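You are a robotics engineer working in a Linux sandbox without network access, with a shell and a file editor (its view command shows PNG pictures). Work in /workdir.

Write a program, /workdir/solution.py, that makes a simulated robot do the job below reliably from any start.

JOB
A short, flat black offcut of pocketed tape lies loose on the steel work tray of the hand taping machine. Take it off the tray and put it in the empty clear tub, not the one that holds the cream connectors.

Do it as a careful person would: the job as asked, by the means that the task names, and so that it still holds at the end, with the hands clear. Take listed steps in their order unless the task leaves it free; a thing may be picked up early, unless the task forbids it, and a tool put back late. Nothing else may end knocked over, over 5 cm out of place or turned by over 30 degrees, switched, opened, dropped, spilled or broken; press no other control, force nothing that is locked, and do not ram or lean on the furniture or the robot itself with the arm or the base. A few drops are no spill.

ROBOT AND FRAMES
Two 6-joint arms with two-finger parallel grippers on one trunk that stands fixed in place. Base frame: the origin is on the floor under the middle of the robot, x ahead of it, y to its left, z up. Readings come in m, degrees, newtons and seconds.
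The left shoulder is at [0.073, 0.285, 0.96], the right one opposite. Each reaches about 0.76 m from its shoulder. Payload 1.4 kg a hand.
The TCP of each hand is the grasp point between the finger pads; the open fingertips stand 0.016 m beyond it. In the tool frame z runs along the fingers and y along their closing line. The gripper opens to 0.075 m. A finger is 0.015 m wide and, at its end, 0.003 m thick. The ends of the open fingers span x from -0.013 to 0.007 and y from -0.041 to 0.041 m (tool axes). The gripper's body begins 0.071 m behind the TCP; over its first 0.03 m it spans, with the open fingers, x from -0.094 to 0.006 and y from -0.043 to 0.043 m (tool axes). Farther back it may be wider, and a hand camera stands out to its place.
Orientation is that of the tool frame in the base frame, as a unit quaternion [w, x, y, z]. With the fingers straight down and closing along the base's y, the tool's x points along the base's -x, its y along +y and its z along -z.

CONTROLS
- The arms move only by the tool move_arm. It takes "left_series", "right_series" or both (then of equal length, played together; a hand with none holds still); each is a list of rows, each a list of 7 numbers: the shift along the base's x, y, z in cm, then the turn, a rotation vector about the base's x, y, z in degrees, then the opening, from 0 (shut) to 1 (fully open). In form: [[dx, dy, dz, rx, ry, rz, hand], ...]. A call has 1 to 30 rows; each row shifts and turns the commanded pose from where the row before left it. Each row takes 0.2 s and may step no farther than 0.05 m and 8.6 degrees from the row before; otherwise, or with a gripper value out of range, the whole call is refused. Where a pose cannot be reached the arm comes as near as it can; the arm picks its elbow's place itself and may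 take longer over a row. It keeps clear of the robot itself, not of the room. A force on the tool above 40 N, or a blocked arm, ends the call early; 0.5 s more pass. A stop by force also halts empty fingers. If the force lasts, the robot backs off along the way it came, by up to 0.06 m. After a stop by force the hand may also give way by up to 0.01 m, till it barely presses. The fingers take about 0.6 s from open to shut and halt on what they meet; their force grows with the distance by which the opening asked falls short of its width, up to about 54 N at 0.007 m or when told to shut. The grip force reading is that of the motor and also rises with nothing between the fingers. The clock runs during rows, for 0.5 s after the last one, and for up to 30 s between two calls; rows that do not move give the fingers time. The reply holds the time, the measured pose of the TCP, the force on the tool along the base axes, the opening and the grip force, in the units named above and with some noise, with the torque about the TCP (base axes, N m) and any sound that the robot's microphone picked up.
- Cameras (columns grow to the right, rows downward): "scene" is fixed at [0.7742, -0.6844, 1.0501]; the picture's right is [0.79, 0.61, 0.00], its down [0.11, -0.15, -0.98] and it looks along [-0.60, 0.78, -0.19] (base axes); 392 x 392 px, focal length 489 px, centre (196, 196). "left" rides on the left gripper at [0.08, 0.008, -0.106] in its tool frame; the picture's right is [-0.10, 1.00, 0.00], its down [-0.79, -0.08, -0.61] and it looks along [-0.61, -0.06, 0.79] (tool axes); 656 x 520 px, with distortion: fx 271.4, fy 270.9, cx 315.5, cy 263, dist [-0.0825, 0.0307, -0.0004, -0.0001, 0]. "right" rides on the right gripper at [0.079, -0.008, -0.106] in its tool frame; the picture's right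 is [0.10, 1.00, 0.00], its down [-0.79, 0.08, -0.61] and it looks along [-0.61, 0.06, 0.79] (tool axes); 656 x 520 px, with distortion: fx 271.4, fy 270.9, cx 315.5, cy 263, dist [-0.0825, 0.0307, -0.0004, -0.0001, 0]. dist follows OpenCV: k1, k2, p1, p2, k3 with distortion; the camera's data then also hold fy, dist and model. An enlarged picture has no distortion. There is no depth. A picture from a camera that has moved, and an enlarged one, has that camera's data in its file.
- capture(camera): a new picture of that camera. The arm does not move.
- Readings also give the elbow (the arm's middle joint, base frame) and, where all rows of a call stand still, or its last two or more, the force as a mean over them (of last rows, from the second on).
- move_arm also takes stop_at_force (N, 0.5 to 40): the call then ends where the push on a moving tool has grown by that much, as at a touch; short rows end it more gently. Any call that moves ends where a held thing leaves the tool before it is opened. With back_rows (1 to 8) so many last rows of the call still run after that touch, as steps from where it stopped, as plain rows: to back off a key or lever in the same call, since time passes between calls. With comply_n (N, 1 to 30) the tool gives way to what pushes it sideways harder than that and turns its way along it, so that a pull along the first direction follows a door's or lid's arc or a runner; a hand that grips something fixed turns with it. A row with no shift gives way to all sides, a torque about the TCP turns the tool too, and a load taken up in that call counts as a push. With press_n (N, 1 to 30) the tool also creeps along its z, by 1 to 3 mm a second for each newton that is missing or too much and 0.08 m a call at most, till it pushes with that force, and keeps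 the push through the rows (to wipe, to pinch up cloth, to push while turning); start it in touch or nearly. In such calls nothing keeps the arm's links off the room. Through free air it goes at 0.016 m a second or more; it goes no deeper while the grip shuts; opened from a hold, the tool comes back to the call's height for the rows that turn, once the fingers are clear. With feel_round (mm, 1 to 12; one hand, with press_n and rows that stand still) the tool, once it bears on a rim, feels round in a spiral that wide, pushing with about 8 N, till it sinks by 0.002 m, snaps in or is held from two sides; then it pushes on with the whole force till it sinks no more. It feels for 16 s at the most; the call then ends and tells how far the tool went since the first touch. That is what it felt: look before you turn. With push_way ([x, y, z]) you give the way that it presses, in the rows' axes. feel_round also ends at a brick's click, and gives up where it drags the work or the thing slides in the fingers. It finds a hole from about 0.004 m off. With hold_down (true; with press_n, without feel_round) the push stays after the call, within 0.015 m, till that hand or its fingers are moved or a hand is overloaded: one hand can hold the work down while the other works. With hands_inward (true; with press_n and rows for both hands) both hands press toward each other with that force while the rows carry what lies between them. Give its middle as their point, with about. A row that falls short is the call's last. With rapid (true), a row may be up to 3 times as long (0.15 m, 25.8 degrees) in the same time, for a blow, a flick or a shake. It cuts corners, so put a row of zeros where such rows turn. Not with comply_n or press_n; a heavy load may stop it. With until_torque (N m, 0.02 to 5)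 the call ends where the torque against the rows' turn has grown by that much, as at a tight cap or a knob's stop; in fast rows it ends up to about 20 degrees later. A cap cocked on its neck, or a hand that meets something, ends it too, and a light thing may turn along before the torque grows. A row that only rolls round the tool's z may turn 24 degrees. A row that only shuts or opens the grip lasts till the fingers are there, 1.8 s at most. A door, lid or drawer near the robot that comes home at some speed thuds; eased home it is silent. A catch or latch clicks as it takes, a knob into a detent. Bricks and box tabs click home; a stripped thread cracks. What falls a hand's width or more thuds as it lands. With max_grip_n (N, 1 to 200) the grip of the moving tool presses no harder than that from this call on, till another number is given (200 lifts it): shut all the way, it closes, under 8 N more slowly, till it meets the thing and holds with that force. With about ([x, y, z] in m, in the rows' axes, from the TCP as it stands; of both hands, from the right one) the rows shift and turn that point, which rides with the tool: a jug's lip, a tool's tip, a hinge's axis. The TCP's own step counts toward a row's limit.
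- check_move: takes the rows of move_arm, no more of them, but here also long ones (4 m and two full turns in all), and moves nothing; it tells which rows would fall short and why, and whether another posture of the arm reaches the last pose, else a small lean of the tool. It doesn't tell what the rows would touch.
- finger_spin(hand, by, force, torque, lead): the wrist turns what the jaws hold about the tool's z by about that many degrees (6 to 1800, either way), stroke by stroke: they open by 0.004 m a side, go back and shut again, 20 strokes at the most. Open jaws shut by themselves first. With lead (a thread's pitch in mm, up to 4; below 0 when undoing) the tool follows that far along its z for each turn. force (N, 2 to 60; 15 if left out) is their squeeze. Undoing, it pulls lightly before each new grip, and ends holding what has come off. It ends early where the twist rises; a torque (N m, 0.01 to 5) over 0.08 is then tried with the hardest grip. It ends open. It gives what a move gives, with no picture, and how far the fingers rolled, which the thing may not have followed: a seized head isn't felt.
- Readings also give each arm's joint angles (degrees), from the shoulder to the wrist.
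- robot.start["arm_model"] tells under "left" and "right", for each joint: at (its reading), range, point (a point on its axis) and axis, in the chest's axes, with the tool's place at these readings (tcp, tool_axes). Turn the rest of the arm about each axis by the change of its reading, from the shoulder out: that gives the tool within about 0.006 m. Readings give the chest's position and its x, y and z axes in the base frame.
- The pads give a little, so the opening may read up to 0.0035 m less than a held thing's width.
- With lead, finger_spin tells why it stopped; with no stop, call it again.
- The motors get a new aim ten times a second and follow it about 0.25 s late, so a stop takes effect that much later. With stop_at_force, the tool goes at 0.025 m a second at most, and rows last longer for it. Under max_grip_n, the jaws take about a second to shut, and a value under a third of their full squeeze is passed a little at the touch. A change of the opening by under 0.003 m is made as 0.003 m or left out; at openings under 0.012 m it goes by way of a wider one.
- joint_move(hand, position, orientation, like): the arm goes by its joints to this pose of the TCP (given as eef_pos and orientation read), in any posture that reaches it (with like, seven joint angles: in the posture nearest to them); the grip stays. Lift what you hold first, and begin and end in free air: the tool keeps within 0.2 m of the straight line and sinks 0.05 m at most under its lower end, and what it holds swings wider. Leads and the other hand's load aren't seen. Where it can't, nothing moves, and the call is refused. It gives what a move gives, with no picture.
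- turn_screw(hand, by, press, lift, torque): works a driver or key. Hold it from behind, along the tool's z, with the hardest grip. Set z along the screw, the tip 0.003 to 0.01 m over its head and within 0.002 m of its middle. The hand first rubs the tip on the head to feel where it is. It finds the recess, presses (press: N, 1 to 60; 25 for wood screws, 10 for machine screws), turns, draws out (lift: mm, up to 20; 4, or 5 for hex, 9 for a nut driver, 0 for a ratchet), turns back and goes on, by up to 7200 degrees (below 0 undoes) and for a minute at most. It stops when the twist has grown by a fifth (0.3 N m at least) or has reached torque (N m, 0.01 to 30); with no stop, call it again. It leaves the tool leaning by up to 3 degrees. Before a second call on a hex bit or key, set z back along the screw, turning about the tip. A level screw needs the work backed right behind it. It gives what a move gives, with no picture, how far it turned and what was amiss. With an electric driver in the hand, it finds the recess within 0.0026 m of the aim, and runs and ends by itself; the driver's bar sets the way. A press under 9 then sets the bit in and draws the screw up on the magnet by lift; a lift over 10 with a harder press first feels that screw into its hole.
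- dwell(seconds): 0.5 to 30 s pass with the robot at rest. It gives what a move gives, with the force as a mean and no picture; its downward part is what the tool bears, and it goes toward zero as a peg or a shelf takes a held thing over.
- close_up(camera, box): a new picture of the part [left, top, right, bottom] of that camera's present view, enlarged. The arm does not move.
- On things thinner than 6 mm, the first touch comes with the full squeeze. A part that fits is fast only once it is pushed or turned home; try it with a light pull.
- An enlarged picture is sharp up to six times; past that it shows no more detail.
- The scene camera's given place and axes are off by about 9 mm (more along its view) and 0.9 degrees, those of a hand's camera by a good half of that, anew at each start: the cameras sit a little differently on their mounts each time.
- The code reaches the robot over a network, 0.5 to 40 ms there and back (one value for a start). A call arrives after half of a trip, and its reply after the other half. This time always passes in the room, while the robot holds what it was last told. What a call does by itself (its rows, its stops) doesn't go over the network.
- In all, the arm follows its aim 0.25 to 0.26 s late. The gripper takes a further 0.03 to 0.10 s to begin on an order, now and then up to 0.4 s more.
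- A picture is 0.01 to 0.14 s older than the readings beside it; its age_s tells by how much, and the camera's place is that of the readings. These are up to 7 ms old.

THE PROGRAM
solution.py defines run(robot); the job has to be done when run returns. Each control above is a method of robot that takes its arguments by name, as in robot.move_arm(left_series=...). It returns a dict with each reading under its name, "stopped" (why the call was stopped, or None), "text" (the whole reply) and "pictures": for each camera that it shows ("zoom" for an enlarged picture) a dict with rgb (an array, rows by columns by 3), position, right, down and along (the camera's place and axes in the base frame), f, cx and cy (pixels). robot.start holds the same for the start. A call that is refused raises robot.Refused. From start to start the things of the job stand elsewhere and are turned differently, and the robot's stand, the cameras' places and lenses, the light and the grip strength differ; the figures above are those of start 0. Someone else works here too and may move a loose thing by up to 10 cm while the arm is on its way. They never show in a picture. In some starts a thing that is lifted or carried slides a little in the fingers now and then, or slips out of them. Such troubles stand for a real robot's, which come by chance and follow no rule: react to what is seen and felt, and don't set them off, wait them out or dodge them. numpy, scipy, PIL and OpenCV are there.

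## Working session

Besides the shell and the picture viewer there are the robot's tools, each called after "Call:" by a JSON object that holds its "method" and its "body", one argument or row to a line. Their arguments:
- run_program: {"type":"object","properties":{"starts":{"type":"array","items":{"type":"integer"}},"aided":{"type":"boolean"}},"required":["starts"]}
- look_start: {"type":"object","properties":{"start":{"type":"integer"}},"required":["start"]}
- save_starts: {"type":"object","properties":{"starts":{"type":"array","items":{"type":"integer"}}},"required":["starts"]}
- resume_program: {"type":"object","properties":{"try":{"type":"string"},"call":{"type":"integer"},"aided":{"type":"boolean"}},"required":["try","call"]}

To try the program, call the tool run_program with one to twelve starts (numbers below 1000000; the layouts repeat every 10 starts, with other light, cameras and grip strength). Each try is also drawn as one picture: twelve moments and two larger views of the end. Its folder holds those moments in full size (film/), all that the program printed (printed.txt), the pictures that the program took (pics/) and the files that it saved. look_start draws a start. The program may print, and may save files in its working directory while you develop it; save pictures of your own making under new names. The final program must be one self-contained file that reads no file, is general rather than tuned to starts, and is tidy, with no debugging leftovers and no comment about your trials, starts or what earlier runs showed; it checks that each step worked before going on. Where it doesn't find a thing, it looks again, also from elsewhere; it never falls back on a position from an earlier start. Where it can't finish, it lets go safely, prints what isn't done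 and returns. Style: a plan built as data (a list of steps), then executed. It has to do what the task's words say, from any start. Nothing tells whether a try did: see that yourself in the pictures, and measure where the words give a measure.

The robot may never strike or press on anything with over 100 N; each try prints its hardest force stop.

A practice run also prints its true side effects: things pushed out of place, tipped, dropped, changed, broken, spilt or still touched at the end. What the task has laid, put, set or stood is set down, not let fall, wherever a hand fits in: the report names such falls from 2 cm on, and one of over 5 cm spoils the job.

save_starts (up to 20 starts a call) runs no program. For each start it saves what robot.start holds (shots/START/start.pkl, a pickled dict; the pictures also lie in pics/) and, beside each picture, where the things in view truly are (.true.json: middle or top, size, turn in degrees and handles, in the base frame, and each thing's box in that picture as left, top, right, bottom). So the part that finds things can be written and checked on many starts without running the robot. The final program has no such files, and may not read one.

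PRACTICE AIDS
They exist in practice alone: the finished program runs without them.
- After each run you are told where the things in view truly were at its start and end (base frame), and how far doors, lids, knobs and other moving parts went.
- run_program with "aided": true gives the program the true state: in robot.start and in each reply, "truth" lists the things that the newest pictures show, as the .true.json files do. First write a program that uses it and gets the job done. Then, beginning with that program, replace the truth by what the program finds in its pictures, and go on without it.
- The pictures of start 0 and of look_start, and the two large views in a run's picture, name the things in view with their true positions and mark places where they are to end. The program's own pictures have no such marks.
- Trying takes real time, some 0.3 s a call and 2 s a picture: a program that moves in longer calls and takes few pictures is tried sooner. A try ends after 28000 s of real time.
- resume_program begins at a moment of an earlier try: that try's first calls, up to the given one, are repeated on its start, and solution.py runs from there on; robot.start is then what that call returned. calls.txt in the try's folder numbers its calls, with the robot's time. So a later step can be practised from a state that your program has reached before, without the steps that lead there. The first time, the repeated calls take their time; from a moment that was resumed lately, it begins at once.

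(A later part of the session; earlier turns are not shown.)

```bash
cd /workdir && cat src/c_arm.py src/d_plan.py; cat dev/wrap.py; cat dev/mont.py
```

```text
# ---------------------------------------------------------------- the robot

class Arm:
    """Kinematics of one arm, for many postures at once."""

    def __init__(self, start, side):
        model = start["arm_model"][side]
        chest = frame(np.array(start["chest axes"]).T, start["chest position"])
        self.moving = np.ptp(model["range"], axis=1) > 0
        self.home = np.radians(model["at"])[self.moving]
        self.low, self.high = np.radians(model["range"])[self.moving].T
        self.low[2] = 28 * DEG    # a nearly straight elbow steers badly
        self.points = carry(chest, model["point"])[self.moving]
        self.axes = unit(np.array(model["axis"])[self.moving] @ chest[:3, :3].T)
        tool_axes = Rotation.from_matrix(np.array(model["tool_axes"]).T).as_matrix()
        self.home_pose = chest @ frame(tool_axes, model["tcp"])
        self.twists = np.zeros((6, 4, 4))
        self.twists[:, :3, :3] = np.cross(np.eye(3), self.axes[:, None])
        self.twists[:, :3, 3] = np.cross(self.points, self.axes)

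    def forward(self, angles):
        """The tool's poses, and how each joint shifts and turns them."""
        poses = np.tile(np.eye(4), (len(angles), 1, 1))
        axes, points = [], []
        for axis, point, twist, angle in zip(self.axes, self.points, self.twists, (angles - self.home).T):
            axes.append(poses[:, :3, :3] @ axis)
            points.append(poses[:, :3, :3] @ point + poses[:, :3, 3])
            angle = angle[:, None, None]
            poses = poses @ (np.eye(4) + np.sin(angle) * twist + (1 - np.cos(angle)) * (twist @ twist))
        poses = poses @ self.home_pose
        shifts = np.cross(axes, poses[:, :3, 3] - points)
        return poses, np.concatenate([shifts, axes], -1).transpose(1, 2, 0)

    def solve(self, poses):
        """Joint angles for the poses, and the least angle left to a limit (below 0: out of reach)."""
        angles = np.tile(self.home, (len(poses), 1))
        scale = np.array([1, 1, 1, 0.2, 0.2, 0.2])[:, None]
        for _ in range(14):
            reached, effect = self.forward(angles)
            twist = turn_vector(poses[:, :3, :3] @ reached[:, :3, :3].transpose(0, 2, 1))
            miss = np.c_[(poses - reached)[:, :3, 3], twist][..., None] * scale
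            effect = (effect * scale).transpose(0, 2, 1)
            step = np.linalg.solve(effect @ effect.transpose(0, 2, 1) + 2e-5 * np.eye(6), effect @ miss)[..., 0]
            angles += step * np.minimum(1, 0.6 / (np.abs(step).max(1, keepdims=True) + 1e-9))
            angles[:, :5] = np.clip(angles[:, :5], self.low[:5] - 0.1, self.high[:5] + 0.1)
        angles[:, 5] = (angles[:, 5] + np.pi) % (2 * np.pi) - np.pi
        slack = (np.minimum(angles - self.low, self.high - angles) * (1, 1, 0.45, 1, 1, 1)).min(1)
        return angles, np.where(np.abs(miss).max((1, 2)) < 0.001, slack, -1.0)


class Hand:
    """One arm with its gripper and camera. Its poses are the readings, set level by its pictures."""

    def __init__(self, robot, side):
        self.robot, self.side, self.arm = robot, side, Arm(robot.start, side)
        self.readings, self.asked_opening = robot.start, FULL_OPENING
        self.lag = np.zeros(6)
        self.level, self.camera_shift, self.camera_score = np.eye(3), np.zeros(3), 0.5
        self.wide_picture = robot.start["pictures"][side]
        self.mount = inverse(self.pose) @ camera_pose(self.wide_picture)
        self.level = self.first_level = levelling_turn(self.view(self.wide_picture), 8 * DEG)

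    @property
    def pose(self):
        w, x, y, z = self.readings[self.side + "_orientation"]
        return frame(self.level @ Rotation.from_quat([x, y, z, w]).as_matrix(),
                     self.readings[self.side + "_eef_pos"])

    @property
    def opening(self):
        return self.readings[self.side + "_width"]

    @property
    def camera(self):
        """The camera's pose in the tool frame."""
        return shifted(self.mount, self.camera_shift)

    def skin(self, opening):
        return gripper_points(opening, self.camera[:3, 3])

    def solve(self, poses):
        poses = np.array(poses)
        poses[:, :3, :3] = self.level.T @ poses[:, :3, :3]
        return self.arm.solve(poses)

    def view(self, picture):
        return View(picture, self.pose @ self.camera, self.pose, self.opening)

    def look(self, points=None):
        """A new picture: the whole view, or enlarged round the points."""
        if points is None:
            return self.view(self.robot.capture(camera=self.side)["pictures"][self.side])
        wide = self.view(self.wide_picture)
        size = np.array(wide.grey.shape[::-1])
        pixels = np.clip(wide.project(points), 0, size)
        half = size / 2 * np.clip((np.ptp(pixels, axis=0) / size).max(), 0.3, 0.8)
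        middle = np.clip((pixels.min(0) + pixels.max(0)) / 2, half, size - half)
        box = [int(value) for value in np.r_[middle - half, middle + half]]
        return self.view(self.robot.close_up(camera=self.side, box=box)["pictures"]["zoom"])

    def locate_camera(self, view):
        """Correct the camera's place on the hand where the empty fingertips show clearly."""
        bare = copy.copy(view)
        bare.hidden = np.zeros_like(view.hidden)
        fit = fit_edges(bare, finger_edges(view.opening), view.tool, 0.004, 0.1 * DEG,
                        (0.006, 0.004, 0.002, 0.001, 0.0006))
        if view.opening > 0.03 and fit.seen > 0.8 and fit.score > self.camera_score:
            self.camera_score = fit.score
            self.camera_shift = self.camera_shift - (inverse(view.tool) @ fit.pose)[:3, 3]
            view.place(self.pose @ self.camera)

    def level_by(self, standing):
        """Correct the hand's tilt by the measured pose of a thing that stands upright; give that pose anew."""
        in_tool = inverse(self.pose) @ standing
        self.level = turn(np.cross(standing[:3, 2], (0, 0, 1))) @ self.level
        return self.pose @ in_tool

    def send(self, rows, **options):
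        rows = [[*map(float, row), self.asked_opening / FULL_OPENING] for row in rows]
        for first in range(0, len(rows), 30):
            self.readings = self.robot.move_arm(**{self.side + "_series": rows[first:first + 30]}, **options)
            if self.readings["stopped"]:
                self.lag = np.zeros(6)
                raise Setback(f"the {self.side} arm was stopped: {self.readings['stopped']}")

    def follow(self, path, stride):
        """Go through the path's poses, by stride in each row at most, leading each joint by its lag."""
        poses = [self.pose]
        for end in path:
            start, (distance, angle) = poses[-1], apart(poses[-1], end)
            count = int(max(distance, 0.25 * angle) / stride) + 1
            poses += [between(start, end, row / count) for row in range(1, count + 1)]
        angles = self.solve(poses)[0]
        rows = []
        for a, b, change, effect in zip(poses, poses[1:], np.diff(angles, axis=0), self.arm.forward(angles)[1]):
            lag = np.clip(self.lag + JOINT_LAG * change / (0.1 * DEG), -JOINT_LAG, JOINT_LAG)
            step = np.r_[(b - a)[:3, 3], self.level.T @ turn_vector(b[:3, :3] @ a[:3, :3].T)]
            rows.append((step + effect @ (lag - self.lag)) * np.repeat([100, 1 / DEG], 3))
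            self.lag = lag
        self.send(rows + [np.zeros(6)] * 2)
        self.lag = np.clip(self.lag + angles[-1] - self.solve([self.pose])[0][0], -JOINT_LAG, JOINT_LAG)

    def reach(self, goal, tolerance, stride=0.008, tries=3):
        """Go straight to the goal and correct what is left; going down, feel for things in the way."""
        legs = int(max(self.pose[2, 3] - goal[2, 3], 0) / 0.04)
        for leg in range(legs + tries):
            downward = goal[2, 3] < self.pose[2, 3]
            self.follow([between(self.pose, goal, 1 / max(legs + 1 - leg, 1))], stride)
            if downward and self.readings[self.side + "_force"][2] > TOUCH_FORCE:
                raise Setback("something is in the way below the hand")
            distance, angle = apart(self.pose, goal)
            if max(distance, 0.1 * angle) < tolerance:
                break

    def set_opening(self, opening):
        self.asked_opening = opening
        self.send(np.zeros((3, 6)), max_grip_n=GRIP_FORCE)

    def joint_path(self, goal):
        """The poses that the tool passes when the joints go evenly to the goal."""
        angles, slack = self.solve([self.pose, goal])
        if slack[1] < 0:
            raise Setback(f"the {self.side} arm cannot reach where it has to go")
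        count = int(np.ptp(angles, axis=0).max() / (5 * DEG)) + 4
        poses = self.arm.forward(np.linspace(*angles, count))[0]
        return np.array([turned(pose, self.level) for pose in poses])


# ---------------------------------------------------------------- planning

class Room:
    """What stands round the tray."""

    def __init__(self, button):
        self.button, self.tub, self.connector_tub = button, None, None

    @property
    def tray(self):
        """The middle of the tray's top."""
        return frame(position=self.button + np.r_[TRAY.mean(0)[:2], TRAY[1, 2]])

    def hide_walls(self, view):
        """Leave out of a picture what a wall of the tray hides from a camera beyond it."""
        back, side = self.button + MACHINE_PARTS[:2]
        x, y, _ = view.camera[:3, 3]
        for wall, beyond in ((back, x > back[0, 0]), (side, y < side[1, 1])):
            if beyond:
                view.hide(box_points(*wall, 1.0), 0.003)

    def clearance(self, poses, points):
        """For each pose, how near the points that ride with it come to the machine or a tub."""
        tubs = [(self.tub, EMPTY_TUB), (self.connector_tub, CONNECTOR_TUB)]
        nearest = []
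        for pose in poses:
            placed = carry(pose, points)
            gaps = [box_distance(placed - self.button, part.mean(0), np.ptp(part, axis=0) / 2)
                    for part in MACHINE_PARTS]
            for tub, shape in tubs:
                if tub is not None:
                    local = carry(inverse(tub), placed)
                    gaps.append(np.hypot(wall_distance(shape, local), np.maximum(local[:, 2] - shape.height, 0)))
            nearest.append(np.min(gaps))
        return np.array(nearest)


def wall_distance(shape, points):
    """How far points in a tub's frame lie outside its wall, measured level."""
    share = np.clip(points[:, 2:] / shape.height, 0, 1)
    half = shape.foot + share * (shape.rim - shape.foot) - TUB_WALL / 2
    return box_distance(points[:, :2], 0, half - FOOT_ROUNDING) - FOOT_ROUNDING


def tape_in_tub(corner, roll, stage, slope=SLOPE):
    """The offcut's pose in the tub's frame, with its +x end toward the corner."""
    rotation = yaw_pitch_roll(np.arctan2(corner[1] * np.sin(SLANT), corner[0] * np.cos(SLANT)), slope, roll)
    corners = TAPE_CORNERS @ rotation.T
    level = corner * (EMPTY_TUB.foot - TUB_WALL - stage.gap - (corners[:, :2] * corner).max(0))
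    return frame(rotation, np.r_[level, TUB_FLOOR + stage.height - corners[:, 2].min()])


def hold_at(end, offset, pitch):
    """The tool's pose in the offcut's frame, with the fingertips level with its underside."""
    tips = frame(yaw_pitch_roll(0, pitch) @ TOOL_DOWN, (offset, 0, 0.005 * abs(np.sin(pitch)) - TAPE_HALF[2]))
    return frame(turn([0, 0, end])) @ tips @ frame(position=-TIP)


def ease(hand, room, poses, points):
    """How much room the joints, and the points that ride with the tool, have: 1 is plenty, 0 is none."""
    return min(1, hand.solve(poses)[1].min() / JOINT_ROOM, room.clearance(poses, points).min() / HAND_ROOM)


def best_placing(hand, room, hold, needed):
    """For a hold on the offcut, the best (score, corner of the tub, roll) over needed, or None."""
    choices = list(itertools.product(TUB_CORNERS, np.array(sorted(range(-32, 33, 4), key=abs)) * DEG))
    ways = np.array([[room.tub @ tape_in_tub(corner, roll, stage) @ hold for stage in (ABOVE, INSIDE, SEATED)]
                     for corner, roll in choices])
    joints = hand.solve(ways[:, ::2].reshape(-1, 4, 4))[1].reshape(len(choices), -1).min(1) / JOINT_ROOM
    skin, best = hand.skin(RELEASE_OPENING), None
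    for (corner, roll), way, free in zip(choices, ways, np.minimum(joints, 1)):
        camera_over_rim = (inverse(room.tub) @ way[1] @ hand.camera)[2, 3] - EMPTY_TUB.height
        cost = 0.4 * abs(roll) + 8 * max(0.07 - camera_over_rim, 0)
        if free - cost > needed:
            score = min(free, room.clearance(way[1:], skin).min() / HAND_ROOM) - cost
            if score > needed:
                needed, best = score, (score, corner, roll)
    return best


def best_hold(hand, room, tape):
    """The hold with which the offcut is best taken from where it lies and laid in the tub."""
    offsets, pitches = (0.01, 0, -0.01, -0.02, -0.03, -0.04), np.array([-8, 0, 6, 11, 16, 21, 26]) * DEG
    holds = sorted((0.3 * abs(pitch - 6 * DEG) + 3 * abs(offset), offset, pitch)
                   for offset, pitch in itertools.product(offsets, pitches))
    skin, best, needed = hand.skin(PICK_OPENING), None, -0.3
    for cost, offset, pitch in holds:
        grasps = {end: tape @ hold_at(end, offset, pitch) for end in (0, np.pi)}
        taking, end = max((ease(hand, room, [grasp, shifted(grasp, (0, 0, HOVER))], skin), end)
                          for end, grasp in grasps.items())
        taking = min(1.3 * taking, 1)
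        if taking > max(0.1, needed + cost):
            placing = best_placing(hand, room, hold_at(0, offset, pitch), needed + cost)
            if placing:
                best, needed = (end, offset, pitch), min(taking, placing[0]) - cost
    if best is None:
        raise Setback("no hold on the offcut leaves the hand enough room")
    return hold_at(*best)


def best_drag(hand, room, tape):
    """For an offcut that lies hemmed in: the shut fingers' pose on its back, and the shift that frees it."""
    def room_after(shift):
        moved = shifted(tape, shift)
        on_tray = np.all(np.abs(moved - room.tray)[:3, 3] < (*(TRAY_HALF - 0.02), 0.018))
        gripping = room.clearance([moved @ hold_at(end, 0, 0) for end in (0, np.pi)], hand.skin(PICK_OPENING))
        return on_tray * min(gripping.max(), 2 * room.clearance([moved], TAPE_POINTS)[0])

    shift = max((turn([0, 0, angle]) @ (DRAG_LENGTH, 0, 0) for angle in np.arange(0, 360, 15) * DEG), key=room_after)
    skin, rated = hand.skin(0), []
    for end, offset, roll in itertools.product((0, np.pi), (0, -0.015, 0.015), np.arange(-24, 25, 8) * DEG):
        press = frame(yaw_pitch_roll(end, 0, roll) @ TOOL_DOWN, (offset, 0, TAPE_HALF[2])) @ frame(position=-TIP)
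        way = [shifted(tape @ press, step) for step in ((0, 0, HOVER), 0, shift)]
        rated.append((ease(hand, room, way, skin) - 0.5 * abs(roll) - 10 * abs(offset), press))
    score, press = max(rated, key=lambda pair: pair[0])
    if score < -0.1 or room_after(shift) < room_after(0) + 0.003:
        raise Setback("the offcut cannot be drawn to a freer place")
    return press, shift


# ---- practice wrapper
import pickle as _pk, time as _tm
np.set_printoptions(precision=1, suppress=True, linewidth=220)
_run = run
EXTRA=False
_S = dict(sb=[], mv=[], log=[], th={}, job=None, step='')
def _ypr(T): return Rotation.from_matrix(T[:3,:3]).as_euler('ZYX',degrees=True)
def _err(T,name,dz=0):
    t=_S['th'].get(name)
    if T is None: return 'None'
    y=_ypr(T)
    if t is None: return str(np.r_[T[:3,3]*1000,y])
    y[0]=(y[0]-t['yaw']+90)%180-90
    return 'err'+str(np.r_[(T[:3,3]+[0,0,dz]-t['centre'])*1000,y])+' true tilt %s'%t.get('tilt')
class _Proxy:
    def __init__(s,r): s.r=r; s.start=r.start; s.Refused=r.Refused; s.last=r.start
    def _note(s,r):
        for t in r.get('truth') or []: _S['th'][t['name']]=t
    def move_arm(s,**k):
        r=s.r.move_arm(**k); _S['mv'].append((k,{a:b for a,b in r.items() if a!='pictures'},_S['step'])); s.last=r; s._note(r)
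        side='right' if 'right_series' in k else 'left'; rows=np.array(k[side+'_series'])
        print('      mv',side[0],len(rows),'t=%.1f'%r['t'],'cmd',rows[:,:3].sum(0)*10,rows[:,3:6].sum(0),'pos',np.array(r[side+'_eef_pos'])*1000,'F',r[side+'_force'],'w %.1f'%(r[side+'_width']*1000),r[side+'_finger_force'],r['stopped'] or '', 'SOUND '+r['text'] if any(w in r['text'] for w in('thud','sound','heard')) else '')
        return r
    def _pic(s,r,k):
        s._note(r); j=_S['job']; h=j.hand if k['camera']==j.hand.side else j.spare_hand
        _S['log'].append(dict(pic=list(r['pictures'].values())[0],cam=k['camera'],box=k.get('box'),tag=_S['step'],truth=r.get('truth'),read={a:b for a,b in s.last.items() if a not in('pictures','text')},
            tool=h.pose,camera=h.pose@h.camera,opening=h.opening,tape=j.tape,hold=j.hold,held=j.held,tub=j.room and j.room.tub,button=j.room and j.room.button))
        print('    pic',len(_S['log'])-1,k.get('box'))
        return r
    def capture(s,**k): return s._pic(s.r.capture(**k),k)
    def close_up(s,**k): return s._pic(s.r.close_up(**k),k)
def _trace(name,after):
    f=globals()[name]
    def g(*a,**k):
        t=_tm.process_time(); r=f(*a,**k); print('    ',name,after(r,*a),'(%.1fs)'%(_tm.process_time()-t)); return r
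    globals()[name]=g
_TUB='near hand taper reject tub'
_trace('find_tape',lambda r,*a: r and (_err(r.pose,'tape sample'),'%.2f %.2f'%(r.score,r.seen)))
_trace('find_tub',lambda r,v,sh,*a: (_err(r.pose,_TUB if sh is EMPTY_TUB else 'connector feed tub',sh.height/2),'%.2f %.2f'%(r.score,r.seen)))
_trace('best_hold',lambda r,*a:(r[:3,3]*1000,_ypr(r)))
_trace('choose_placing',lambda r,j:(j.placing[0],round(j.placing[1]/DEG),'yaw',round(_ypr(j.pose_at(ABOVE))[0]%360-180),'hold',j.hold[:3,3]*1000,_ypr(j.hold)))
_trace('see_tape_again',lambda r,j:('tip in tape',carry(inverse(j.tape),carry(j.hand.pose,TIP))*1000,'cam',j.hand.camera_shift*1000,round(j.hand.camera_score,2)))
def _rel(tub,tape):
    c=carry(inverse(tub)@tape,TAPE_CORNERS); lo,hi=(c[4:],c[:4]) if c[4:,2].mean()<c[:4,2].mean() else (c[:4],c[4:])
    return 'low wall %.1f z %.1f | high wall %.1f z %.1f..%.1f | ypr %s'%(wall_distance(EMPTY_TUB,lo).max()*1000,lo[:,2].min()*1000,wall_distance(EMPTY_TUB,hi).max()*1000,hi[:,2].min()*1000,hi[:,2].max()*1000,_ypr(inverse(tub)@tape))
_trace('look_into_tub',lambda r,j,*a:(_rel(j.room.tub,j.carried),'tip',carry(j.hold,TIP)*1000,_ypr(j.hold)))
_trace('see_tub',lambda r,j,*a:_err(r,_TUB,.03))
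_trace('sighting_poses',lambda r,j,*a:(len(r),carry(inverse(j.room.tub@tape_in_tub(*j.placing,ABOVE)),(r[0]@inverse(j.hold))[:3,3])*1000,_ypr(r[0]@inverse(j.hold))))
if EXTRA:
    _lower=lower
    def lower(job):
        _S['step']='extra wide'; job.hand.look()
        _S['step']='extra above'
        travel(job,job.pose_at(ABOVE)); look_into_tub(job)
        _S['step']='lower'
        _lower(job)
    _see=see_tape_again
    def see_tape_again(job):
        if job.hand.pose[2,3]>job.tape[2,3]+.062: job.hand.look()
        _see(job)
    PLAN=[s._replace(action=lower) if s.action is _lower else s for s in PLAN]
_trace('lies_in',lambda r,j,tape:(r,_rel(j.room.tub,tape)))
_trace('best_drag',lambda r,*a:(r[0][:3,3]*1000,_ypr(r[0]),r[1]*1000))
HEM=0
if HEM:
    _bd=best_drag; _ch=choose_hold
    def _toward(hand,room,tape):
        c=lambda s:room.clearance([shifted(tape,s)],TAPE_POINTS+(0,0,.055))[0]
        s=np.zeros(3)
        while c(s)>HEM/1000: s[0]+=.001
        skin,rated=hand.skin(0),[]
        for end,roll in itertools.product((0,np.pi),np.arange(-24,25,8)*DEG):
            press=frame(yaw_pitch_roll(end,0,roll)@TOOL_DOWN,(0,0,TAPE_HALF[2]))@frame(position=-TIP)
            rated.append((ease(hand,room,[shifted(tape@press,k) for k in ((0,0,HOVER),0,s)],skin)-.5*abs(roll),press))
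        print('HEM',s*1000); return max(rated,key=lambda p:p[0])[1],s
    def choose_hold(job):
        global best_drag
        if not _S.get('hemmed'):
            _S['hemmed']=1; best_drag=_toward; raise Setback('hem in')
        best_drag=_bd; print('GAP',job.room.clearance([job.tape],TAPE_POINTS+(0,0,.055))*1000); _ch(job)
    PLAN=[s._replace(action=choose_hold) if s.action is _ch else s for s in PLAN]
_J=Job
def Job(robot):
    j=_J.__new__(_J); _S['job']=j; j.__init__(robot); print('level',turn_vector(j.hand.level)/DEG); return j
def _named(st):
    def act(job):
        _S['step']=st.name; print('==',st.name)
        try: return st.action(job)
        except Exception as e: _S['sb'].append(str(e)[:50]); raise
    return st._replace(action=act)
PLAN=[_named(s) for s in PLAN]
def run(robot):
    p=_Proxy(robot); p._note(robot.start)
    try:
        with open('log.txt','w') as f, contextlib.redirect_stdout(f): _run(p)
    finally:
        _pk.dump(_S['log'],open('log.pkl','wb')); _pk.dump(_S['mv'],open('mv.pkl','wb')); print('SETBACKS',_S['sb'],_S['job'].done)
import sys,pickle,cv2,numpy as np
def mont(ims,n,out,size=None):
    H=max(i.shape[0] for i in ims); W=max(i.shape[1] for i in ims)
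    ims=[cv2.copyMakeBorder(i,0,H-i.shape[0],0,W-i.shape[1],0) for i in ims]
    while len(ims)%n: ims.append(ims[0]*0)
    m=np.vstack([np.hstack(ims[k:k+n]) for k in range(0,len(ims),n)])
    if size: m=cv2.resize(m,None,fx=size,fy=size,interpolation=cv2.INTER_AREA)
    cv2.imwrite(out,m)
if __name__=='__main__':
    L=pickle.load(open(sys.argv[1]+'/log.pkl','rb'))
    for i,l in enumerate(L): print(i,l['cam'],l['box'],l['tag'],l['pic']['rgb'].shape,l['pic']['f'])
    idx=list(map(int,sys.argv[3:])) or range(len(L))
    ims=[]
    for i in idx:
        im=L[i]['pic']['rgb'][:,:,::-1].copy(); cv2.putText(im,str(i),(5,20),0,.7,(0,0,255),2); ims.append(im)
    mont(ims,int(sys.argv[2]),'t.png')
```

```bash
cd /workdir && cat runs/018_start61/log.txt | sed -E "s/array\(//g; s/np\.(float64|True_|False_)/\1/g; s/  +/ /g" | cut -c1-200 | head -150
```

```text
level [ 1. -0.2 -0.9]
== find the machine
== park the left hand
 mv l 12 t=3.5 cmd [-48.8 200.7 13.6] [-0.5 -3.6 5.5] pos [ 221.4 250.8 1001.6] F [1.4, -1.2, 1.6] w 75.0 0.0 
== survey the tray
 mv r 13 t=6.7 cmd [120.5 181.4 -36.7] [ 5. -9.5 1.1] pos [442.2 -46.8 953.4] F [-3.4, -1.9, -0.7] w 75.0 0.2 
 pic 0 None
 pic 1 [97, 0, 462, 289]
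 find_tape ('err[ 3.5 3.7 -1.9 -0. -0.1 1.3] true tilt 0', '0.69 1.00') (0.6s)
 find_tub ('err[ 3.6 3.1 2.7 -0.2 0.4 0. ] true tilt 0', '0.39 1.00') (1.4s)
 find_tub ('err[ 5. 2.6 -0.1 -0.5 0.3 -1.6] true tilt 0', '0.52 0.90') (2.3s)
 pic 2 [156, 137, 352, 293]
 lies_in (False_, 'low wall 139.5 z -1.4 | high wall 83.6 z -1.4..4.6 | ypr [-158.7 0. 0. ]') (0.0s)
== choose a hold
 best_hold ([13.9, 0. , 13.9]), [ 0., 16., 180.])) (3.2s)
== approach the offcut
 mv r 25 t=20.1 cmd [ -8. -43.8 -125.3] [ 4.7 -5. 102.2] pos [433.9 -89.5 821.3] F [3.2, 2.2, -0.1] w 44.1 0.0 
 pic 3 None
 find_tub ('err[ 3.5 4. 1.7 -0.3 -0.5 -0.8] true tilt 0', '0.61 0.48') (0.7s)
== line up over the offcut
 pic 4 [118, 0, 512, 312]
 find_tape ('err[ 3.6 3.1 0.3 0. -0.4 0.6] true tilt 0', '0.72 1.00') (0.4s)
 see_tape_again ('tip in tape', [ 9.1, 0. , 66.5]), 'cam', [ 1.6, -0.9, -1.9]), float64(0.65)) (0.4s)
 mv r 7 t=23.2 cmd [ -2.3 -2.6 -41. ] [-0.4 -0.4 -0.1] pos [434.4 -89.2 790.4] F [0.3, 0.0, 2.1] w 44.1 0.0 
 pic 5 [135, 9, 518, 312]
 find_tape None (0.3s)
Setback in 'line up over the offcut': the offcut is no longer where it was
 mv r 8 t=25.8 cmd [ 5. 2.8 75.1] [ 0.7 -1.2 0. ] pos [434.6 -89. 851.7] F [0.2, -0.1, -2.2] w 44.1 0.1 
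== survey the tray
 mv r 26 t=31.6 cmd [ 6.4 51.7 94.5] [ -4.7 5.8 -102.2] pos [444.7 -37.2 956.8] F [0.3, 0.5, 0.0] w 75.0 0.1 
 pic 6 None
 pic 7 [93, 0, 458, 289]
 find_tape ('err[ 4.3 3.3 -1.1 -0.7 0.1 -0.9] true tilt 0', '0.66 1.00') (0.4s)
 find_tub ('err[ 4.5 2.9 2.4 0.1 0.1 -0.2] true tilt 0', '0.40 1.00') (1.3s)
 find_tub ('err[ 5.5 2.3 0.1 -0.6 0.3 -1.6] true tilt 0', '0.48 0.89') (2.3s)
 pic 8 [144, 134, 341, 290]
 lies_in (False_, 'low wall 73.2 z -0.8 | high wall 150.5 z -0.8..5.2 | ypr [21.7 0. 0. ]') (0.0s)
== choose a hold
 best_hold ([-13.9, 0. , 13.9]), [180., 16., 180.])) (2.8s)
== approach the offcut
 mv r 24 t=44.0 cmd [ 6.9 20.1 -137.5] [ 3.3 -5.1 102.8] pos [454.1 -17.6 820.5] F [1.3, -0.1, 1.5] w 44.1 0.0 
== line up over the offcut
 pic 9 [124, 3, 514, 312]
 find_tape ('err[ 2.3 5.7 0.4 -0.3 0.2 -0.5] true tilt 0', '0.73 1.00') (0.5s)
 see_tape_again ('tip in tape', [-12.8, -3.3, 65.5]), 'cam', [ 1.8, -1. , -2. ]), float64(0.71)) (0.5s)
 mv r 7 t=46.5 cmd [ -5. 0.7 -34.6] [0.4 1.4 0.6] pos [448.6 -15.6 789.1] F [0.2, -0.2, 2.0] w 44.1 0.0 
 pic 10 [133, 12, 511, 312]
 find_tape ('err[ 1.5 4.9 0.8 -0.4 0.1 -0.6] true tilt 0', '0.67 1.00') (0.4s)
 see_tape_again ('tip in tape', [-8.7, 1. , 33.7]), 'cam', [ 2.1, -1. , -2.5]), float64(0.78)) (0.4s)
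 mv r 4 t=48.3 cmd [ 0.7 -1.4 -15.9] [ 0.1 -0.1 -0.1] pos [448.9 -16.5 772.5] F [0.3, 0.1, 1.4] w 44.1 0.1 
 pic 11 [141, 24, 518, 323]
 find_tape ('err[ 1.8 4.1 0.8 -0.6 0.1 -0.7] true tilt 0', '0.66 1.00') (0.4s)
 see_tape_again ('tip in tape', [-8.9, 1. , 17.2]), 'cam', [ 1.9, -1. , -2.4]), float64(0.79)) (0.5s)
== grip the offcut
 mv r 9 t=51.1 cmd [ 0.5 -1.4 -26.5] [ 0.1 0.1 -0.5] pos [449.8 -16.1 754.7] F [2.4, 3.3, 4.8] w 43.9 0.0 
 mv r 4 t=52.4 cmd [ 1.3 -1.4 -2.3] [-0.1 -0.8 0.2] pos [449.7 -16.1 754.4] F [0.6, -0.5, 6.3] w 43.9 0.0 
 mv r 3 t=54.8 cmd [0. 0. 0.] [0. 0. 0.] pos [455.3 -13.8 753.8] F [-4.4, -1.9, 4.7] w 23.1 16.5 
== lift the offcut
 mv r 9 t=57.1 cmd [ 5.1 3.7 88.3] [ 0.8 -1.2 0. ] pos [451.3 -17.1 815.3] F [1.8, 0.8, -2.1] w 23.1 16.2 
 mv r 4 t=58.4 cmd [ 3.6 3.7 15.5] [ 0.8 -1. -0.1] pos [454.6 -14.5 830. ] F [0.3, -0.1, -1.7] w 23.1 16.6 
 pic 12 [147, 39, 532, 344]
 find_tape ('err[ 0.6 7.1 -1.7 -0. 1.6 1.4] true tilt 0', '0.57 0.87') (0.4s)
== carry it to the empty tub
 choose_placing ([-1, -1]), 16, 'yaw', 114, 'hold', [14.6, 1. , 18.2]), [ 0.6, 14.9, 180. ])) (0.1s)
 sighting_poses (8, [-5.3, 2. , 6.7]), [-70.9, 0. , 16. ])) (0.2s)
 mv r 9 t=61.5 cmd [114.6 -80.2 29.8] [ 2.2 -13.9 6. ] pos [570.3 -91.1 873.7] F [-13.3, -4.9, -2.0] w 23.1 16.4 
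 pic 13 [181, 0, 603, 334]
 find_tape ('err[ 1.3 6.7 -2.3 0.1 0.1 16.1] true tilt 15', '0.52 0.85') (0.4s)
 look_into_tub ('low wall -15.7 z 113.6 | high wall 13.8 z 114.0..126.5 | ypr [-152.5 0.1 16.1]', 'tip', [11.5, 0.9, 2.9]), [ 0.6, 15. , 180. ])) (0.5s)
 find_tub ('err[ 5.5 2.7 0.2 -0.8 0.3 -0.6] true tilt 0', '0.62 0.71') (0.7s)
== lower one end into the tub
 mv r 8 t=64.9 cmd [ 1.7 -6.6 -17.5] [15. 5.1 -0.3] pos [573.5 -98.3 852.8] F [0.2, 1.0, 0.8] w 23.1 16.7 
 mv r 8 t=67.1 cmd [ 4.3 -7.8 -35.3] [ 0.1 0.2 -0. ] pos [ 580.1 -105.8 826. ] F [0.3, 0.4, 1.2] w 23.1 16.1 
 pic 14 [191, 0, 613, 333]
 find_tape ('err[ 0.7 6.5 -1.8 -0.5 15.4 16.1] true tilt 21', '0.35 0.85') (0.4s)
 look_into_tub ('low wall -6.9 z 49.9 | high wall 0.5 z 92.3..104.3 | ypr [-152.7 15.4 16.1]', 'tip', [11.2, 1.1, 2.2]), [ 0.8, 15.4, 180. ])) (0.4s)
 find_tub ('err[ 4.1 3.6 0.1 -0.8 0. -0. ] true tilt 0', '0.00 0.00') (0.6s)
Setback in 'lower one end into the tub': the tub is no longer where it was
 mv r 5 t=69.6 cmd [ 3.6 1. 38. ] [ 0.3 -1.1 -0. ] pos [ 578.4 -106.5 843.1] F [0.6, 1.0, -2.2] w 23.1 16.3 
 mv r 3 t=70.7 cmd [1.3 1.6 9.9] [-0.4 -0.5 -0.1] pos [ 582. -104.3 855.9] F [3.5, 0.7, -0.1] w 23.1 15.8 
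== carry it to the empty tub
 choose_placing ([-1, -1]), 16, 'yaw', 114, 'hold', [14.9, 1.1, 17.8]), [ 0.8, 15.4, 180. ])) (0.1s)
 sighting_poses (8, [-5.3, 2. , 6.7]), [-71.3, -0. , 16. ])) (0.1s)
 mv r 8 t=73.1 cmd [-12.4 12.3 12.5] [-15.1 -4.7 0. ] pos [570. -92.8 868.4] F [6.3, 1.8, -0.3] w 23.1 16.7 
 pic 15 [176, 0, 598, 333]
 find_tape ('err[ 0.9 8.9 -1.4 0.2 0.2 15.9] true tilt 15', '0.52 0.85') (0.4s)
 look_into_tub ('low wall -14.9 z 108.1 | high wall 10.8 z 108.6..120.9 | ypr [-152.1 0.2 15.8]', 'tip', [11.4, 0.9, 2.7]), [ 0.6, 15.1, 180. ])) (0.4s)
 find_tub ('err[ 3.4 5.4 1. -0.6 -0.1 -0.5] true tilt 0', '0.64 0.83') (0.6s)
== lower one end into the tub
 mv r 8 t=76.4 cmd [ 1.3 -5.6 -11.5] [15.4 4.8 -0.2] pos [570.7 -97.4 859.5] F [6.4, 0.8, 0.5] w 23.1 16.0 
 mv r 9 t=78.7 cmd [ 3.6 -7.2 -45.5] [0.1 0.8 0.5] pos [ 576.8 -104.5 828.6] F [0.7, 0.7, 1.3] w 23.1 16.4 
 pic 16 [190, 0, 611, 333]
 find_tape ('err[ 2.1 4. -0.8 -0.1 15.5 16.5] true tilt 22', '0.36 0.84') (0.4s)
 look_into_tub ('low wall -5.9 z 52.9 | high wall -3.0 z 95.6..107.7 | ypr [-152.5 15.5 16.5]', 'tip', [8.6, 0.7, 0.2]), [ 0.6, 16. , 180. ])) (0.4s)
 find_tub ('err[ 2.5 4.8 -0.4 -0.7 0.1 0. ] true tilt 0', '0.42 0.06') (0.5s)
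Setback in 'lower one end into the tub': the tub is no longer where it was
 mv r 4 t=81.0 cmd [ 4.2 1.2 36.3] [ 0.4 -1.4 0. ] pos [ 575. -105. 840.9] F [1.2, 0.1, -3.4] w 23.1 15.8 
 mv r 3 t=82.2 cmd [ 1.8 0.5 11. ] [ 0.3 -0.7 -0. ] pos [ 578.9 -103.7 857.1] F [-0.1, -0.2, -2.5] w 23.1 16.2 
== carry it to the empty tub
 choose_placing ([-1, -1]), 20, 'yaw', 116, 'hold', [12.5, 0.8, 15.7]), [ 0.6, 16. , 180. ])) (0.1s)
 sighting_poses (8, [ 2.8, -7.2, -20.6]), [-71.1, -0. , 20. ])) (0.1s)
 mv r 8 t=84.5 cmd [-11.5 16.7 -17. ] [-13.7 -8.3 -0.4] pos [568.4 -87.5 843.4] F [5.1, 2.2, -0.7] w 23.1 16.7 
 pic 17 [195, 0, 621, 337]
 find_tape ('err[ 1.4 8.2 -0.3 -0.1 -1.1 -21. ] true tilt 20', '0.59 0.85') (0.4s)
 look_into_tub ('low wall -13.9 z 81.2 | high wall 14.3 z 84.3..98.3 | ypr [-151.6 1.1 20.4]', 'tip', [10.7, 0.8, 2.3]), [ 0.7, 15.2, 180. ])) (0.4s)
 find_tub ('err[ 2.9 5.3 1.1 -0.9 -0.1 -0.5] true tilt 0', '0.63 0.68') (0.6s)
== lower one end into the tub
 mv r 8 t=87.7 cmd [ 1. -10.9 16.6] [14.4 5. -1.1] pos [570.2 -97.3 858.8] F [3.7, 1.4, -0.3] w 23.1 16.4 
 mv r 9 t=90.0 cmd [ 2. -7.4 -45.4] [-0.3 1.2 0.5] pos [ 572.5 -104.5 826.7] F [-5.4, -0.7, 1.0] w 23.1 16.5 
 pic 18 [193, 0, 614, 333]
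 find_tape ('err[ 1.1 8.7 -2. -0.6 15.6 19.8] true tilt 24', '0.34 0.85') (0.4s)
 look_into_tub ('low wall -9.8 z 48.8 | high wall 1.1 z 91.8..105.1 | ypr [-152.7 15.6 19.8]', 'tip', [12.6, 0.9, 3. ]), [ 0.6, 15.5, 180. ])) (0.4s)
 find_tub ('err[ 1.9 5.3 1.1 -0.9 -0. -0. ] true tilt 0', '0.00 0.00') (0.5s)
Setback in 'lower one end into the tub': the tub is no longer where it was
 mv r 5 t=92.6 cmd [ 4. 1.2 39.8] [ 0.4 -1.3 -0. ] pos [ 574.2 -104.3 851.1] F [1.4, -0.3, -1.5] w 23.1 16.0 
== carry it to the empty tub
 choose_placing ([-1, -1]), 16, 'yaw', 114, 'hold', [16.4, 1. , 18.6]), [ 0.6, 15.5, 180. ])) (0.1s)
 sighting_poses (8, [-5.3, 2. , 6.7]), [-71.4, -0. , 16. ])) (0.2s)
 mv r 8 t=95.0 cmd [-7.3 13.3 9.8] [-16.8 -0.7 0.5] pos [568.7 -90.5 876.2] F [-6.3, -2.8, -0.8] w 23.1 16.0 
 pic 19 [182, 0, 602, 333]
 find_tape ('err[ 0.9 8.3 -2.4 -0.1 0.4 16.6] true tilt 17', '0.52 0.85') (0.4s)
 look_into_tub ('low wall -14.6 z 114.6 | high wall 11.7 z 115.8..128.4 | ypr [-152.2 0.4 16.5]', 'tip', [11.4, 0.9, 2.7]), [ 0.6, 15.2, 180. ])) (0.4s)
 find_tub ('err[ 1.1 5.1 0.2 -1.1 0.3 -0.4] true tilt 0', '0.63 0.72') (0.7s)
== lower one end into the tub
 mv r 8 t=98.3 cmd [ -1.3 -7.6 -23.1] [14.4 5.9 -0.1] pos [569. -97.2 854.5] F [4.6, 1.2, 1.3] w 23.1 16.0 
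 mv r 8 t=100.5 cmd [ 4.3 -7.1 -37.5] [-0. 0.1 -0.1] pos [ 573.1 -104.6 819.6] F [-0.3, -0.4, 1.5] w 23.1 16.3 
 pic 20 [183, 0, 604, 333]
 find_tape None (0.4s)
Setback in 'lower one end into the tub': the offcut is not seen in the fingers
 mv r 5 t=102.4 cmd [ 3.4 1. 43.2] [ 0.3 -0.9 -0. ] pos [ 571.9 -105.1 842.6] F [-1.0, 0.6, -1.7] w 23.1 15.6 
 mv r 3 t=103.6 cmd [ 1.2 0.6 11.3] [ 0.2 -0.6 0.1] pos [ 574.7 -104.4 855.8] F [3.2, 0.7, -1.0] w 23.1 16.2 
== carry it to the empty tub
Setback in 'carry it to the empty tub': the offcut does not go into the tub in this hold
 mv r 10 t=106.1 cmd [-127.1 87.2 -41. ] [-19.7 11.5 -3.7] pos [450.2 -15.5 828.3] F [-2.2, -2.0, 1.0] w 23.1 16.4 
 mv r 7 t=108.1 cmd [ -0.5 -0.3 -37.6] [ 0.3 0.3 -0.2] pos [451.3 -15. 794.3] F [0.6, -0.4, 1.4] w 23.1 16.4 
 mv r 7 t=110.0 cmd [ -1.7 -1. -39.9] [-0. 0.4 -0.4] pos [450.3 -15.8 755.1] F [-1.0, -0.3, 1.4] w 23.1 16.1 
 mv r 3 t=111.3 cmd [0. 0. 0.] [0. 0. 0.] pos [450.3 -15.5 754.5] F [-0.9, -0.1, 3.2] w 34.0 0.0 
 mv r 11 t=114.1 cmd [ 5.3 3.9 112.1] [ 0.9 -1.2 -0. ] pos [450.7 -15. 850.1] F [-1.0, -0.2, -2.4] w 34.0 0.1 
== survey the tray
 mv r 24 t=119.5 cmd [ -4. -22.9 106.5] [ -1.4 5.2 -103.1] pos [448.1 -34.9 967.2] F [-5.1, -2.8, -3.1] w 75.0 0.0 
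 pic 21 None
 pic 22 [108, 0, 464, 282]
 find_tape ('err[ 5.7 1.1 -0.8 -0.5 0.1 -0.9] true tilt 0', '0.66 1.00') (0.3s)
 find_tub ('err[ 6.1 0. 3.2 -0.3 0.3 0. ] true tilt 0', '0.41 1.00') (1.2s)
 find_tub ('err[ 6.3 -0.4 0.4 -0.8 0.3 -1.8] true tilt 0', '0.54 0.91') (2.2s)
 pic 23 [146, 125, 343, 281]
 lies_in (False_, 'low wall 72.2 z -0.8 | high wall 148.0 z -0.8..5.2 | ypr [21.2 0. 0. ]') (0.0s)
== choose a hold
 best_hold ([-13.9, 0. , 13.9]), [180., 16., 180.])) (2.5s)
== approach the offcut
```

```bash
cd /workdir && python3 dev/mont.py runs/018_start61 2 13 14 18 20 >/dev/null
```

```text
(no output)
```

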